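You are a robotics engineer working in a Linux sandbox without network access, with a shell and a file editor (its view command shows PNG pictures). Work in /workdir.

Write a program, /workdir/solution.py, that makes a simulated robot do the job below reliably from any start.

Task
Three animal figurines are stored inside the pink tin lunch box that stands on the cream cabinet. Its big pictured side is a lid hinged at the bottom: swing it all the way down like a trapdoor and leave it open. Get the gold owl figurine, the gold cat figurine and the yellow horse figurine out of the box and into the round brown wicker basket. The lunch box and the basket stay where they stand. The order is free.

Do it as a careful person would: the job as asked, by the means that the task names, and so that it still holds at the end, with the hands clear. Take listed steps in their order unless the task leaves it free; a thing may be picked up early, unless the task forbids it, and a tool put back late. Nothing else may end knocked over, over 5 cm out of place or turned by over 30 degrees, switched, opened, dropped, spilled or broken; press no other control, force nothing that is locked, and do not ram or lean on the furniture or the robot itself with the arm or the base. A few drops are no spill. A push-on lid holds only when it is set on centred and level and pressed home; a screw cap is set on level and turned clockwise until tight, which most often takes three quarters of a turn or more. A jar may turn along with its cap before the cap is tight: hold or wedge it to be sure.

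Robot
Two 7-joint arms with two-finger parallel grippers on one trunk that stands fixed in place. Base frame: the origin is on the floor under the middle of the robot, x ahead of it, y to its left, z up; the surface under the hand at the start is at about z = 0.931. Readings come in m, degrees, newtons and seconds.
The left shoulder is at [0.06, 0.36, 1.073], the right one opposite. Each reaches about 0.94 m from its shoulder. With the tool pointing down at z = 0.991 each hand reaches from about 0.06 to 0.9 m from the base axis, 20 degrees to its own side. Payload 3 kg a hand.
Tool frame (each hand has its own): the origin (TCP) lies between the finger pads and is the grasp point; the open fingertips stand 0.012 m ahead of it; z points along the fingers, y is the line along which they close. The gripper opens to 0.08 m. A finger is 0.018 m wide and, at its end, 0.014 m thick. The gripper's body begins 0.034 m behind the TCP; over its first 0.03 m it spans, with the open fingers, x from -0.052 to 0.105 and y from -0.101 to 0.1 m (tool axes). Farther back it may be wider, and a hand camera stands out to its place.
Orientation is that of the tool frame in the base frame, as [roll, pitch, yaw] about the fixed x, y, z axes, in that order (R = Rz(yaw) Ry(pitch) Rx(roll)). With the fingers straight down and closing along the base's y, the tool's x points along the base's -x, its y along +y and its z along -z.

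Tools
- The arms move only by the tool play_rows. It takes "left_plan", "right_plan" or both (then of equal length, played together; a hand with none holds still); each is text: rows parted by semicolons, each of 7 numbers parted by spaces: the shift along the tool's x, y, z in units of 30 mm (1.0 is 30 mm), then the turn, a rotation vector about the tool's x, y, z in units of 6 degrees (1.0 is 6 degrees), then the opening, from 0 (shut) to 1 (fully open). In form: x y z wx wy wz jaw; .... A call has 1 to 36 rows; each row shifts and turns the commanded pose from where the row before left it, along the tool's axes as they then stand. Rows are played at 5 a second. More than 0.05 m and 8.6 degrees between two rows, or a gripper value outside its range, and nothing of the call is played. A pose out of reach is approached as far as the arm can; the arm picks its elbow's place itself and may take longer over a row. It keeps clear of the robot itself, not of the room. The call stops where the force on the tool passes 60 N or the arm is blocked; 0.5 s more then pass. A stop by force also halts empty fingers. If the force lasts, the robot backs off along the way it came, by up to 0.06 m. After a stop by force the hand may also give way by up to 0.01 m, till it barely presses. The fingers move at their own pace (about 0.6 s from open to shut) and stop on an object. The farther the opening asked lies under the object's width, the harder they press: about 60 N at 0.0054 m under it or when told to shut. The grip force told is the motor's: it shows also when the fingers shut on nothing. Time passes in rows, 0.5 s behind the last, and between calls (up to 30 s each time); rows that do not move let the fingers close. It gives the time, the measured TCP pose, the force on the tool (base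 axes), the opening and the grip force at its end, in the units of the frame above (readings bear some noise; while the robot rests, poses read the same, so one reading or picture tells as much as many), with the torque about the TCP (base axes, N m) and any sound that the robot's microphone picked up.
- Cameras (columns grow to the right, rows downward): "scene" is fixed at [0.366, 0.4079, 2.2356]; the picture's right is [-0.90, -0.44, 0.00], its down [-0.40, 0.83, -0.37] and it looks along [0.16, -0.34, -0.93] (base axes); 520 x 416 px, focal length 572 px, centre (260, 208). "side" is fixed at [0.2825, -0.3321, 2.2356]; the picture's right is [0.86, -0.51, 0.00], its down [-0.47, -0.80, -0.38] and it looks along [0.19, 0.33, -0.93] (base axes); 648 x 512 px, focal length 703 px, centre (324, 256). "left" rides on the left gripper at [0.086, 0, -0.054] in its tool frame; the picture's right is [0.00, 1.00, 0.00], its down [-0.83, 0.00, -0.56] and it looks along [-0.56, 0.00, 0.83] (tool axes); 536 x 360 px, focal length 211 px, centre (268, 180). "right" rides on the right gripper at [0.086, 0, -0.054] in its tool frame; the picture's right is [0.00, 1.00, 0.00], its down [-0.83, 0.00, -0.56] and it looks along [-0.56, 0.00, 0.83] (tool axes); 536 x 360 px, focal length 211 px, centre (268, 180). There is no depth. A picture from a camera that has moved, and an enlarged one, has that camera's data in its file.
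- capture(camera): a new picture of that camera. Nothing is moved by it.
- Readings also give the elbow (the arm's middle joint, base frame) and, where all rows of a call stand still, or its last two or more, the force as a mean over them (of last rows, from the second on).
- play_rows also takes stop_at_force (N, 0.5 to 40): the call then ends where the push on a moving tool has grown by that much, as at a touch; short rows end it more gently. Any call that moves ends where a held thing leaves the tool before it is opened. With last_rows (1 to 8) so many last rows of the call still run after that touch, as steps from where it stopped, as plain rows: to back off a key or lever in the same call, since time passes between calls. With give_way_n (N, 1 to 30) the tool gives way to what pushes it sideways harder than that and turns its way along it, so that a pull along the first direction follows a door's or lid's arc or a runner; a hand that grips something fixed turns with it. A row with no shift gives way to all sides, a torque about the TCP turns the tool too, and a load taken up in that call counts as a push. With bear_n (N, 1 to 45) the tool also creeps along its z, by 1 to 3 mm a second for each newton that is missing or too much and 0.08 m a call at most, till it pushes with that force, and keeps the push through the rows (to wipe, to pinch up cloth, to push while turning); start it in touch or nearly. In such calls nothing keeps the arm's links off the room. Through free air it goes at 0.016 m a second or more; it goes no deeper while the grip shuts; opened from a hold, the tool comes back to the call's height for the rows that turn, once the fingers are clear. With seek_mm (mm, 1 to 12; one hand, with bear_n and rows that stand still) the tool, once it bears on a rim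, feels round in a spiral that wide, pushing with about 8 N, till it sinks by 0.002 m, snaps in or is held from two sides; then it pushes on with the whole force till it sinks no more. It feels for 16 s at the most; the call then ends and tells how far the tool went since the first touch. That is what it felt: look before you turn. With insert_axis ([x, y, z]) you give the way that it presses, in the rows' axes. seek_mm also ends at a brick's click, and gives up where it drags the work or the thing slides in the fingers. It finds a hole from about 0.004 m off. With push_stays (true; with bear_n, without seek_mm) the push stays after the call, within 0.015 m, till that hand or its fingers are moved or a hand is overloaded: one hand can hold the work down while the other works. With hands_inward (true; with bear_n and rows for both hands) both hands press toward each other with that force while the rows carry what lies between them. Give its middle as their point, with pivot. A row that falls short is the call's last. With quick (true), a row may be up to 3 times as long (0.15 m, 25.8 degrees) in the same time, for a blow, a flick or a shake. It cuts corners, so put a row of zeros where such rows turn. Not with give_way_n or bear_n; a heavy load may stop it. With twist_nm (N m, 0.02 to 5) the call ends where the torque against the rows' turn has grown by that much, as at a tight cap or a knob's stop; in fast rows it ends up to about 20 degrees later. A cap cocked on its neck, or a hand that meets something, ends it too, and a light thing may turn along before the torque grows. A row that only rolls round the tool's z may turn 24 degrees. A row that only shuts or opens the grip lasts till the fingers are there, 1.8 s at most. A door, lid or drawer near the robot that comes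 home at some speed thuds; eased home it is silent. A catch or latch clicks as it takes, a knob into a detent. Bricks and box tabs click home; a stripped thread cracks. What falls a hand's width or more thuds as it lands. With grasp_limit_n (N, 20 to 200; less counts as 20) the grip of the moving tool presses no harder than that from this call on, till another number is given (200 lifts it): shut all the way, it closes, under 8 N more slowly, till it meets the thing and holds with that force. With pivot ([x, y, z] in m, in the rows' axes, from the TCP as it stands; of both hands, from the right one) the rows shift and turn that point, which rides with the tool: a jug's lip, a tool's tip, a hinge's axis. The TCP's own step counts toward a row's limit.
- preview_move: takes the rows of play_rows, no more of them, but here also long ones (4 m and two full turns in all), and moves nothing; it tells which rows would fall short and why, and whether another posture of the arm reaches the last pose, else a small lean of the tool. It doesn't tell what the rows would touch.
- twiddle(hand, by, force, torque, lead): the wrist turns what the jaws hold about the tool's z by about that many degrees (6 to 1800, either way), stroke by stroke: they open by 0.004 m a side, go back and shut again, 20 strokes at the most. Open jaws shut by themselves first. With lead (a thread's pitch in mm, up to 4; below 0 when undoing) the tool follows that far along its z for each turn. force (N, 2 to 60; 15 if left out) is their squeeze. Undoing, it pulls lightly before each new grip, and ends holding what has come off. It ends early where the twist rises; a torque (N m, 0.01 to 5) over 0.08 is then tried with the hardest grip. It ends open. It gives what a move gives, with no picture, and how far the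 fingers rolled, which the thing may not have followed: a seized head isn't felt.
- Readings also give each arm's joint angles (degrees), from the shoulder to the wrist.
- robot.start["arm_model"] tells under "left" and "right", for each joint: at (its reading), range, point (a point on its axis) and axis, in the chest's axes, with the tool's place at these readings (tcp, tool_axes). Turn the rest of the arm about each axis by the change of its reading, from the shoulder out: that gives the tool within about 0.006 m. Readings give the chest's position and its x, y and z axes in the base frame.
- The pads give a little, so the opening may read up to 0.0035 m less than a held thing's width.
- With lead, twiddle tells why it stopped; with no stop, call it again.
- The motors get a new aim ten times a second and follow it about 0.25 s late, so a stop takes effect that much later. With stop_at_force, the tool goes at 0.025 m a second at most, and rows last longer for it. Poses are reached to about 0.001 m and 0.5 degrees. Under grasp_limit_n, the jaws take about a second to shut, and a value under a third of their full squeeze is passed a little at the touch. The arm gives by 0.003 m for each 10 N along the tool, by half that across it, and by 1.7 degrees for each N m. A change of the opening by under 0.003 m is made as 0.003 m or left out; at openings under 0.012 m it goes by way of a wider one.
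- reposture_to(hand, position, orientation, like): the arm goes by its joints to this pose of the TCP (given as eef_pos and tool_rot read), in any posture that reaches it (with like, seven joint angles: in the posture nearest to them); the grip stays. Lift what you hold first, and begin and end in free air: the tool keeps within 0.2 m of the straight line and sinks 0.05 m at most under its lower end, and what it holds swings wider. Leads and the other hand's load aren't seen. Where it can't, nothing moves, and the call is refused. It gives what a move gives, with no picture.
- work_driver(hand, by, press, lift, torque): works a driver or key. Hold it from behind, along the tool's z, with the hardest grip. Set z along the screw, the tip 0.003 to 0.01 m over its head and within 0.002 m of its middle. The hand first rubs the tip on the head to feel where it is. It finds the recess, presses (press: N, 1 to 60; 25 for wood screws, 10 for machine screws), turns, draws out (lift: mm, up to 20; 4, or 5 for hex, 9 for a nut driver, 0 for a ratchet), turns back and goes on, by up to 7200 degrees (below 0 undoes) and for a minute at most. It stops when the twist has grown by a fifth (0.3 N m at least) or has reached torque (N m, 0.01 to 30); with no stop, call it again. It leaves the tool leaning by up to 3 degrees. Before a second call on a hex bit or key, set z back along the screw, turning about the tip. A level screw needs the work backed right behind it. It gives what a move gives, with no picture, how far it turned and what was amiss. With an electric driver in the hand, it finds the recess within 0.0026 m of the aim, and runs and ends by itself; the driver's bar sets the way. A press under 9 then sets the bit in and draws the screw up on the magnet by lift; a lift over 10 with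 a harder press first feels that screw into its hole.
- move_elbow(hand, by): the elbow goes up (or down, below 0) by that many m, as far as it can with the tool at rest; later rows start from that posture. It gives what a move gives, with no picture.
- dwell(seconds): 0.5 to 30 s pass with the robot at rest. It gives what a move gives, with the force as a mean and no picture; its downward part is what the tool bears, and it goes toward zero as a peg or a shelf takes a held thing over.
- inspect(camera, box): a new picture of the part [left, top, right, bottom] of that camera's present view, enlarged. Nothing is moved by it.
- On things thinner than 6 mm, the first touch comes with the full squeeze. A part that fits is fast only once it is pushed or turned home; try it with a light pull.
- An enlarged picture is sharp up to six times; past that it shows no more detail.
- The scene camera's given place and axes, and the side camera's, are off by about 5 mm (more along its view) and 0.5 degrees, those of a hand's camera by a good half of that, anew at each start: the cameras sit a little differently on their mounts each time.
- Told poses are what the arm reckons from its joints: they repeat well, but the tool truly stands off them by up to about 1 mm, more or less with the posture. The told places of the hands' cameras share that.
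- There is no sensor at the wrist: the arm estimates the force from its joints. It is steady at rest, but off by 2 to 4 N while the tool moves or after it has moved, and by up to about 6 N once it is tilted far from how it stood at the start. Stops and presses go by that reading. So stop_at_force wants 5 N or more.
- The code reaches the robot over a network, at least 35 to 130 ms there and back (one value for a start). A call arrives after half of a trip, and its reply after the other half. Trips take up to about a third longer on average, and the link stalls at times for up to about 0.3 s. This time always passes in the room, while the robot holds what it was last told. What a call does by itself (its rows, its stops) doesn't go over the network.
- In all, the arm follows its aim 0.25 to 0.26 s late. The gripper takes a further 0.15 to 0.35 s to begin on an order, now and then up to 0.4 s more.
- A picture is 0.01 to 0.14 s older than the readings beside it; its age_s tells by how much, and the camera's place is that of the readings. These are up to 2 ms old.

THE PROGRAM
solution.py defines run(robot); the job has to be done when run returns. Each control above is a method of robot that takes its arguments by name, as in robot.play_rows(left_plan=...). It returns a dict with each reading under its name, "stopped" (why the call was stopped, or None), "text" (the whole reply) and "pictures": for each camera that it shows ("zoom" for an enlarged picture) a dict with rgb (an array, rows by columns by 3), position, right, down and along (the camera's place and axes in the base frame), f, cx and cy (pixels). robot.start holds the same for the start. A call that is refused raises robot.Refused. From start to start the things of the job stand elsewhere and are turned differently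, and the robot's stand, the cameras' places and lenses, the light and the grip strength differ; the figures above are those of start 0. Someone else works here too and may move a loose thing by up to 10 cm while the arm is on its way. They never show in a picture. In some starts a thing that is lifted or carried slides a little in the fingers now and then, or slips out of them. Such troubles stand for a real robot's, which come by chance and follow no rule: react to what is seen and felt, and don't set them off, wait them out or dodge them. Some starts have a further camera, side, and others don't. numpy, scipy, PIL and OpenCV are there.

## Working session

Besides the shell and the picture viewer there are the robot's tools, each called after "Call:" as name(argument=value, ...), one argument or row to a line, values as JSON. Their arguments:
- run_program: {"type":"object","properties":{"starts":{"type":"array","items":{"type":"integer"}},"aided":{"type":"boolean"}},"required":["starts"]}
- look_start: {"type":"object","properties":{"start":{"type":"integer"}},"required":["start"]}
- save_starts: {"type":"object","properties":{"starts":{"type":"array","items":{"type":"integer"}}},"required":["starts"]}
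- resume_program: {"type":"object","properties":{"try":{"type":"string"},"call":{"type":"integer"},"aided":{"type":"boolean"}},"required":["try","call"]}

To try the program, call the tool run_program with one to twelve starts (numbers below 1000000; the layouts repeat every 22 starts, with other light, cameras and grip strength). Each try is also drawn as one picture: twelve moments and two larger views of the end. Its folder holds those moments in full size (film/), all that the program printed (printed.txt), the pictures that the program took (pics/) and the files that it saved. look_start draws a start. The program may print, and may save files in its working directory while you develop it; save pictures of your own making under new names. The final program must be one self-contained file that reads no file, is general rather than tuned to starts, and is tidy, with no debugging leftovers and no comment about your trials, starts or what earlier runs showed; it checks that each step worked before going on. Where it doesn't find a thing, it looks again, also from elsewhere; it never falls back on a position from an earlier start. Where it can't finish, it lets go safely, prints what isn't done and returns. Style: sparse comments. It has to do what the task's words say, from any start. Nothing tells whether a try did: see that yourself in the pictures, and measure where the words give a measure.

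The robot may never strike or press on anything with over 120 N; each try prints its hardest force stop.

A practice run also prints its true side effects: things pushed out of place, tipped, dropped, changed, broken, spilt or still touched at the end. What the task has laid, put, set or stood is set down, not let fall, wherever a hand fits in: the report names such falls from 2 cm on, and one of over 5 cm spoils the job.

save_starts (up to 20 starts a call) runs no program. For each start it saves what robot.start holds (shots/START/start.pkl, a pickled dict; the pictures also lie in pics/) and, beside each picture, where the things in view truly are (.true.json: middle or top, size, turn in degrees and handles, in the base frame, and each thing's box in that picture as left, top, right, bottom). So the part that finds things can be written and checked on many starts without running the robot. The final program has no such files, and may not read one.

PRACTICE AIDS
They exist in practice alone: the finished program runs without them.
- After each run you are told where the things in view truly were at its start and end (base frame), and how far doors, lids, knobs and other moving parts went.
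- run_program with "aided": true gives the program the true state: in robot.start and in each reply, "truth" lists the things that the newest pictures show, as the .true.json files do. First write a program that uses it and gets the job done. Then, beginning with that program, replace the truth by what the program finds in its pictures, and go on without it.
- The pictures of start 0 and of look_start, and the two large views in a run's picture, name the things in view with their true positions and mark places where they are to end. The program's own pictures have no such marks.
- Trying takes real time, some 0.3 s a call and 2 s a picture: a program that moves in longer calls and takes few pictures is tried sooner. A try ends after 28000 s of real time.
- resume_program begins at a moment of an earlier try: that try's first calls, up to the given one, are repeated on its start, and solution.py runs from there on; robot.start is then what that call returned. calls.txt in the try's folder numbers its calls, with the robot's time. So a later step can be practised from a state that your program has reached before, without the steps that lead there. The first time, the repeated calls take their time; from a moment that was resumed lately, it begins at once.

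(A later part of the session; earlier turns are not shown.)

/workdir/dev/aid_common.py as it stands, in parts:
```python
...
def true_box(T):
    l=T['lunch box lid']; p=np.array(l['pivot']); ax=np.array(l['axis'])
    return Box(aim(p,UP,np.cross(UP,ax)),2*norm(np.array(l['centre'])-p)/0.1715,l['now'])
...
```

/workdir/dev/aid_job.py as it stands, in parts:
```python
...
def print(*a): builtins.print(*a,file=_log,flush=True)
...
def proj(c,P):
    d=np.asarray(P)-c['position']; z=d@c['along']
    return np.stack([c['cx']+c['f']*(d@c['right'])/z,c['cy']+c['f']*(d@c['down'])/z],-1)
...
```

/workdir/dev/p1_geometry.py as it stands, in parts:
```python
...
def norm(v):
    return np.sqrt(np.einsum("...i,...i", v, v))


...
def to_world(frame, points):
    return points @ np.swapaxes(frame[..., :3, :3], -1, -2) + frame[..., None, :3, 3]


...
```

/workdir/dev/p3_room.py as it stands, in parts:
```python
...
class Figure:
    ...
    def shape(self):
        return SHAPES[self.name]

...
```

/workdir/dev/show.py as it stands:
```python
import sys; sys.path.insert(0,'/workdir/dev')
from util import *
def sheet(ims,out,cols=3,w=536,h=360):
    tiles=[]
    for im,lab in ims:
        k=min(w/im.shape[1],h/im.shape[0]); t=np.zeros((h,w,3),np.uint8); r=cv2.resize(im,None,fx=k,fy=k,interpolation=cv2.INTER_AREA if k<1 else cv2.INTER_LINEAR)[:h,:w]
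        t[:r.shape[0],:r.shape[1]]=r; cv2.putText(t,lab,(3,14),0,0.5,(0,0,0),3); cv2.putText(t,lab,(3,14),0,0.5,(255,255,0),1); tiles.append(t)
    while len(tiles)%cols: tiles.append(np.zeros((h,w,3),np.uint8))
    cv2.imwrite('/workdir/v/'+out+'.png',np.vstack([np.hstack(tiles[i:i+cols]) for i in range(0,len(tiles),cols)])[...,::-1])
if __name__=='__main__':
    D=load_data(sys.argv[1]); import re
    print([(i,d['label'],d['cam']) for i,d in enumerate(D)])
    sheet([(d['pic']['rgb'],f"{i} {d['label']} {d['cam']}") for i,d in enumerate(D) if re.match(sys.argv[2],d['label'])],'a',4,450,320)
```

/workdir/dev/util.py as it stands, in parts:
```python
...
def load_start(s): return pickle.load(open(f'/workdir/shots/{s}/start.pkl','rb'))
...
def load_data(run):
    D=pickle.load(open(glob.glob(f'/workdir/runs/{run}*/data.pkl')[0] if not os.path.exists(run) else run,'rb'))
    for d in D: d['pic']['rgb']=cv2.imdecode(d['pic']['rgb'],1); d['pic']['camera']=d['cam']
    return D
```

View /workdir/v/a.png

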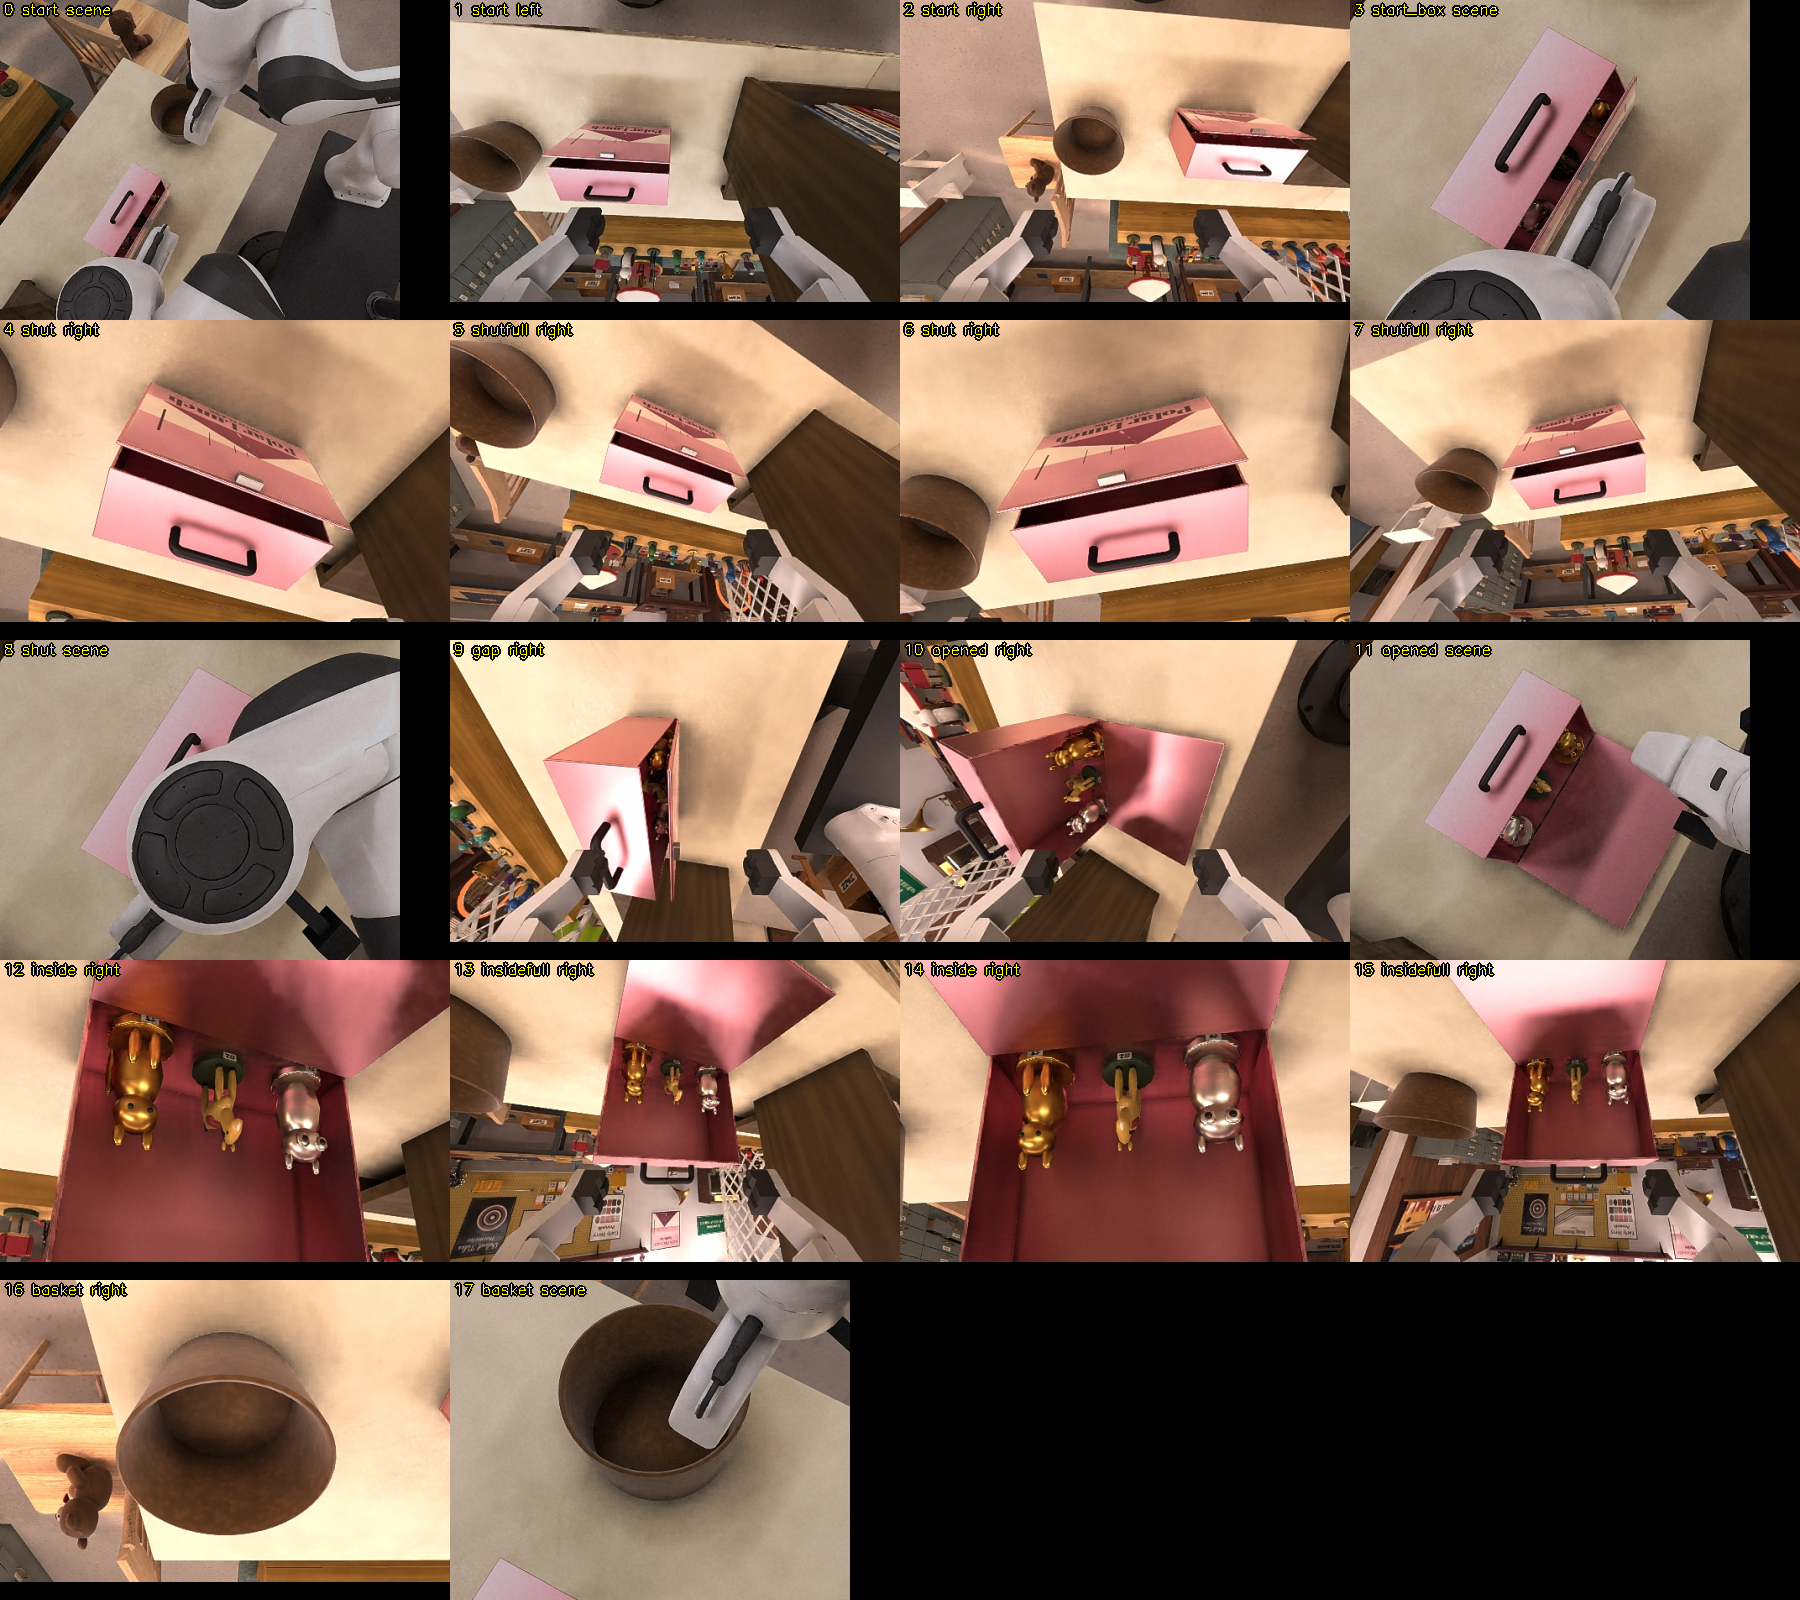

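```bash
cd /workdir && export OMP_NUM_THREADS=1 && python dev/show.py 007_start63 'out_ready_|out_done_horse|in_ready_|over_owl|in_done_owl|lost|end' >/dev/null
```

```text
(no output)
```

View /workdir/v/a.png

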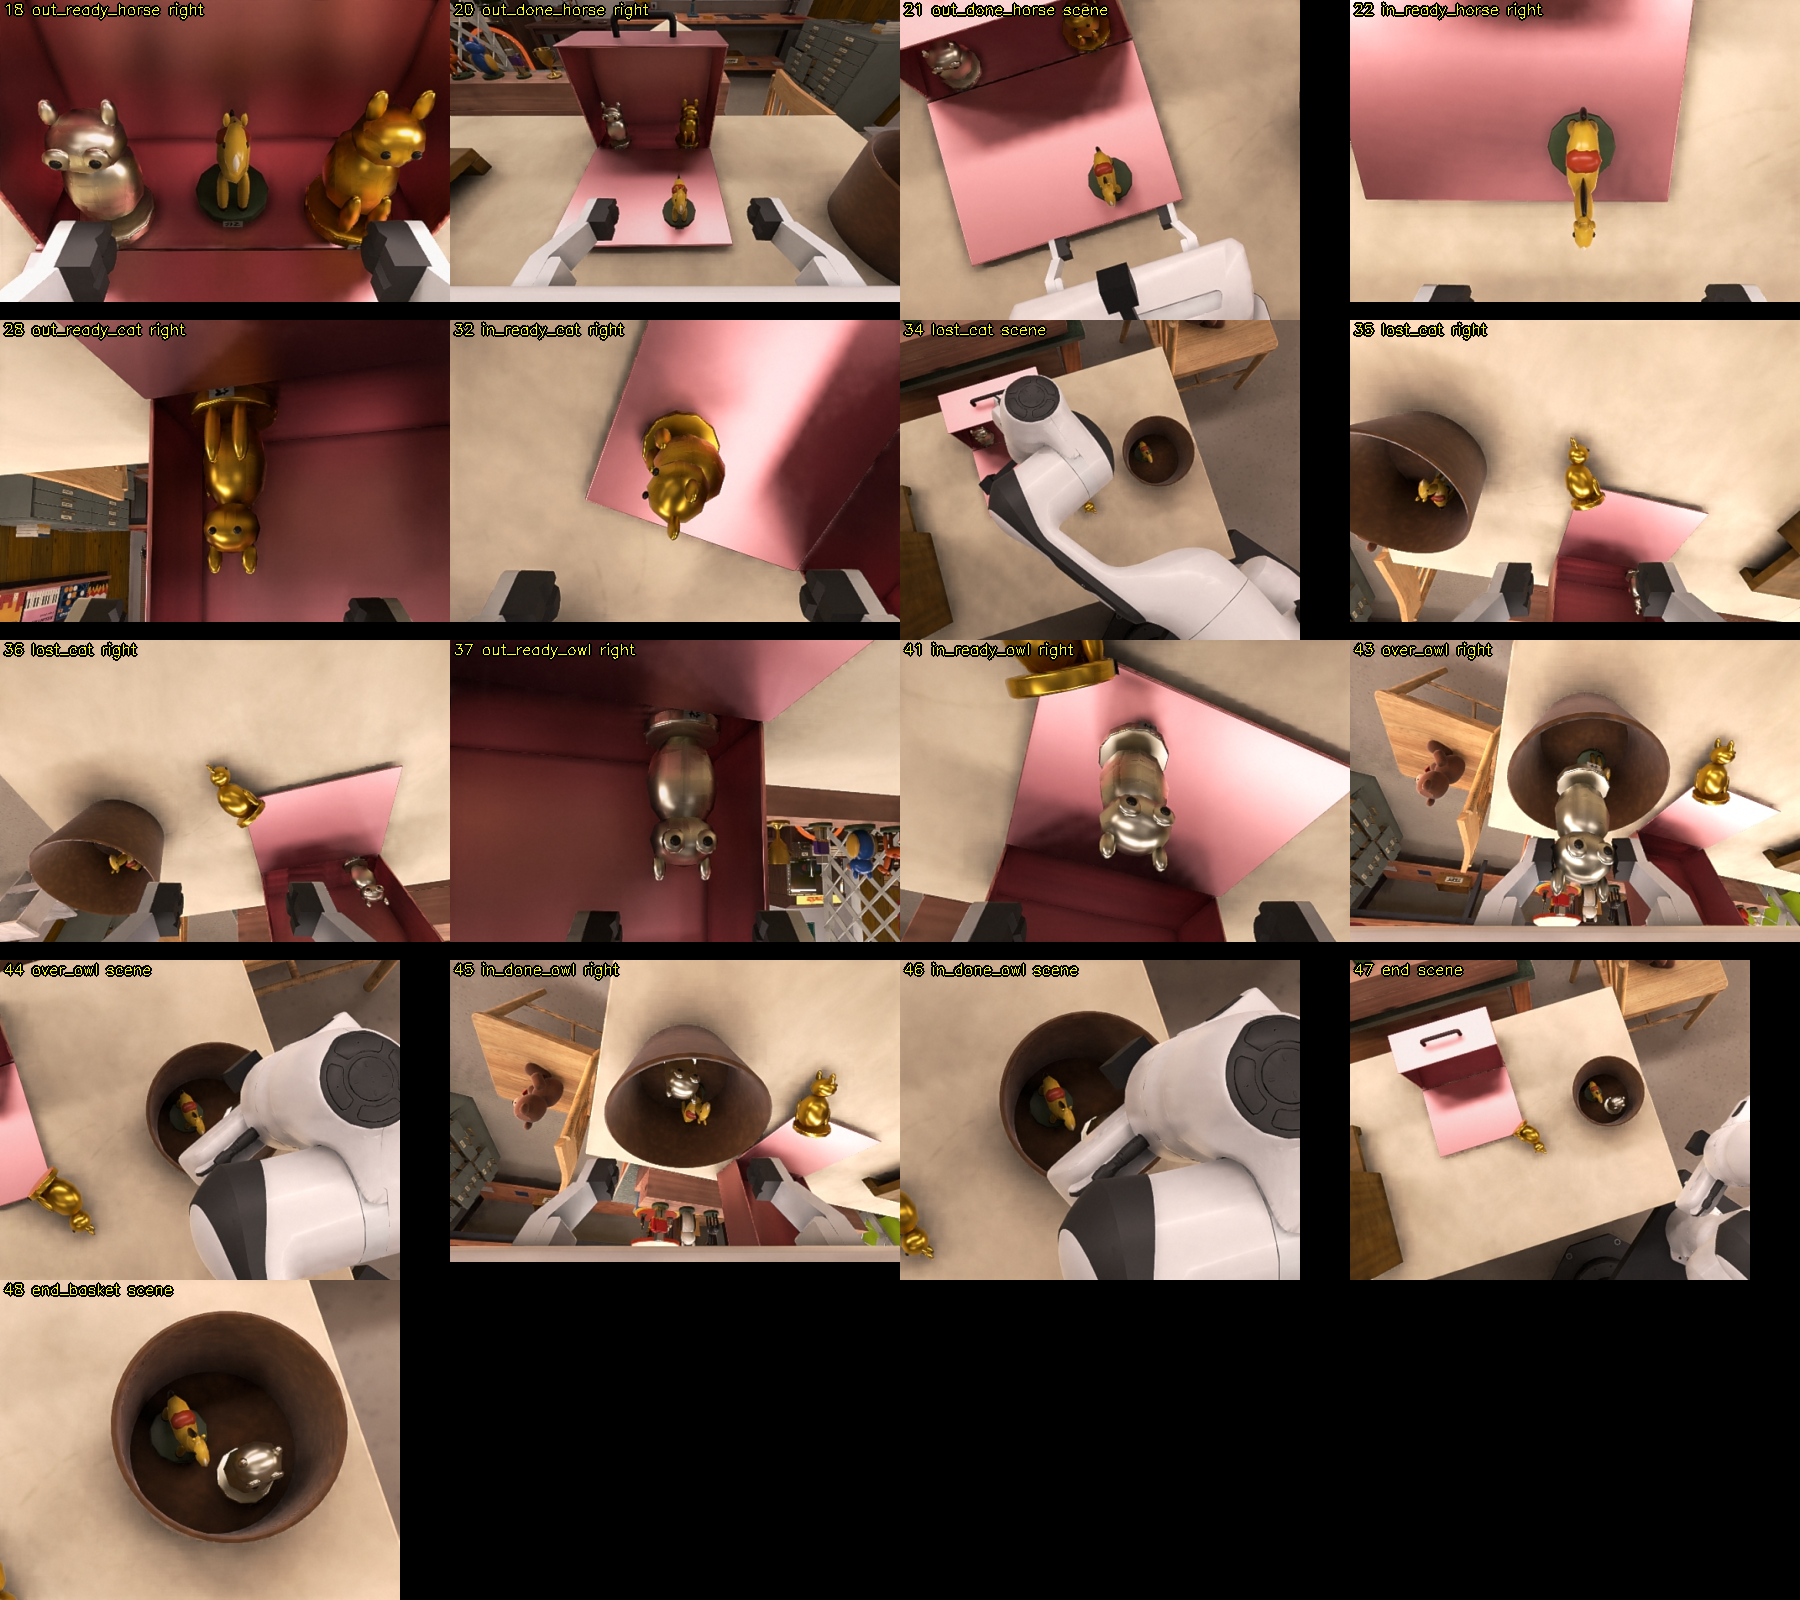

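```bash
cd /workdir && export OMP_NUM_THREADS=1 && cat > /tmp/a.py <<'E'
import sys; sys.path.insert(0,'/workdir/dev')
from show import *
D=load_data('007_start62'); E=load_data('007_start56')
L=[]
for X in (D,E):
  for i in (4,9,13):
    im=X[i]['pic']['rgb']; c=X[i]['pic']
    b=true_box(X[i]['truth']); u=proj(c,to_world(b.frame,np.array([[0.0,0,0.1]])))[0]
    if i!=4: x=int(np.clip(u[0]-150,0,236)); y=int(np.clip(u[1]-110,0,140)); im=im[y:y+220,x:x+300]
    L.append((im,str(i)))
sheet(L,'a',3,660,480)
print({k:v for k,v in D[4]['pic'].items() if k!='rgb'})
E
python /tmp/a.py
```

```text
{'position': array([0.4961, 0.2106, 1.2493]), 'right': array([-0.2958,  0.9553,  0.0025]), 'down': array([0.5725, 0.1752, 0.801 ]), 'along': array([ 0.7647,  0.2384, -0.5987]), 'f': 366.9, 'cx': 268.9, 'cy': 233.0, 'age_s': 0.024, 'camera': 'left'}
```

View /workdir/v/a.png

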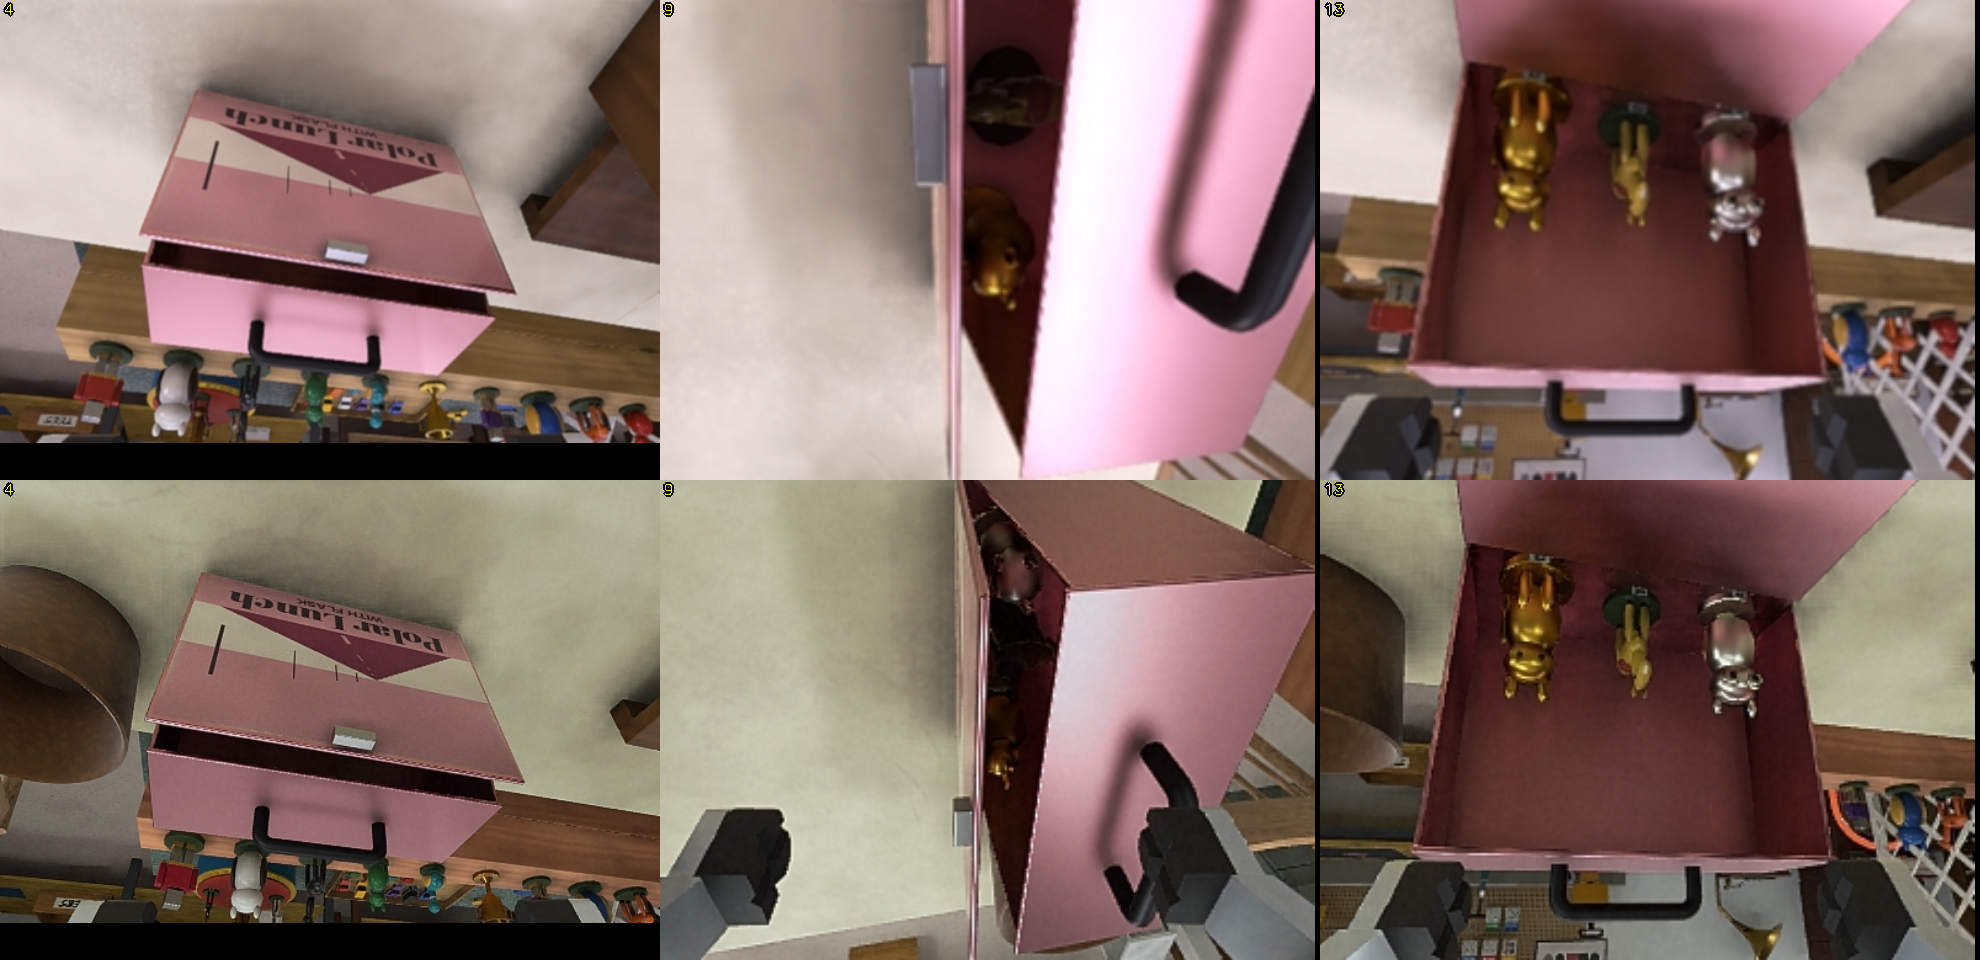

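```bash
cd /workdir && export OMP_NUM_THREADS=1 && cat > /tmp/a.py <<'E'
import sys; sys.path.insert(0,'/workdir/dev')
from show import *
L=[]
for s in (1,5,11,19,26,30):
    S=load_start(s)
    for cam in ('scene','left','right'):
        c=S['pictures'][cam]; im=np.log(cv2.GaussianBlur(c['rgb'].astype(np.float32),(0,0),1)+12)
        P=np.stack(np.meshgrid(np.arange(0.4,0.85,0.02),np.arange(-0.4,0.3,0.02),[0.93]),-1).reshape(-1,3)
        u=proj(c,P).round().astype(int); H,W=im.shape[:2]; ok=(u[:,0]>=0)&(u[:,0]<W)&(u[:,1]>=0)&(u[:,1]<H); v=im[u[ok,1],u[ok,0]]
        M=np.array([[1/3,1/3,1/3],[1,-1,0],[0,-1,1]]).T
        v=v@M; v=v[v[:,0]>np.percentile(v[:,0],30)]
        d=norm((v[:,None]-v)/(0.25,0.03,0.03)); w=v[d[(d<1).sum(1).argmax()]<1].mean(0); print(s,cam,w)
        F=im@M-w
        vis=np.stack([F[...,1]*250+80,F[...,0]*100+128,F[...,2]*400+100],-1).clip(0,255).astype(np.uint8)
        L+=[(c['rgb'],f'{s} {cam}'),(vis,'')]
sheet(L,'a',6,330,240)
E
python /tmp/a.py
```

```text
1 scene [ 5.1599  0.0637 -0.0588]
1 left [ 5.5194 -0.0485 -0.0675]
1 right [ 5.2828  0.0214 -0.1123]
5 scene [ 5.3434  0.068  -0.0094]
5 left [ 5.2652  0.0356 -0.0862]
5 right [ 5.3046  0.0888 -0.1031]
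11 scene [ 5.3752  0.1396 -0.1843]
11 left [ 5.4354  0.0533 -0.1167]
11 right [ 5.4257  0.1118 -0.1446]
19 scene [ 5.3045  0.0201 -0.175 ]
19 left [ 5.3118 -0.0352 -0.1786]
19 right [ 5.232   0.0502 -0.1273]
26 scene [ 5.388   0.1467 -0.1339]
26 left [ 5.4714  0.0391 -0.1541]
26 right [ 5.3018  0.0223 -0.1598]
30 scene [ 5.351   0.0753 -0.0707]
30 left [ 5.4904  0.0192 -0.1374]
30 right [ 5.3074 -0.0657 -0.0811]
```

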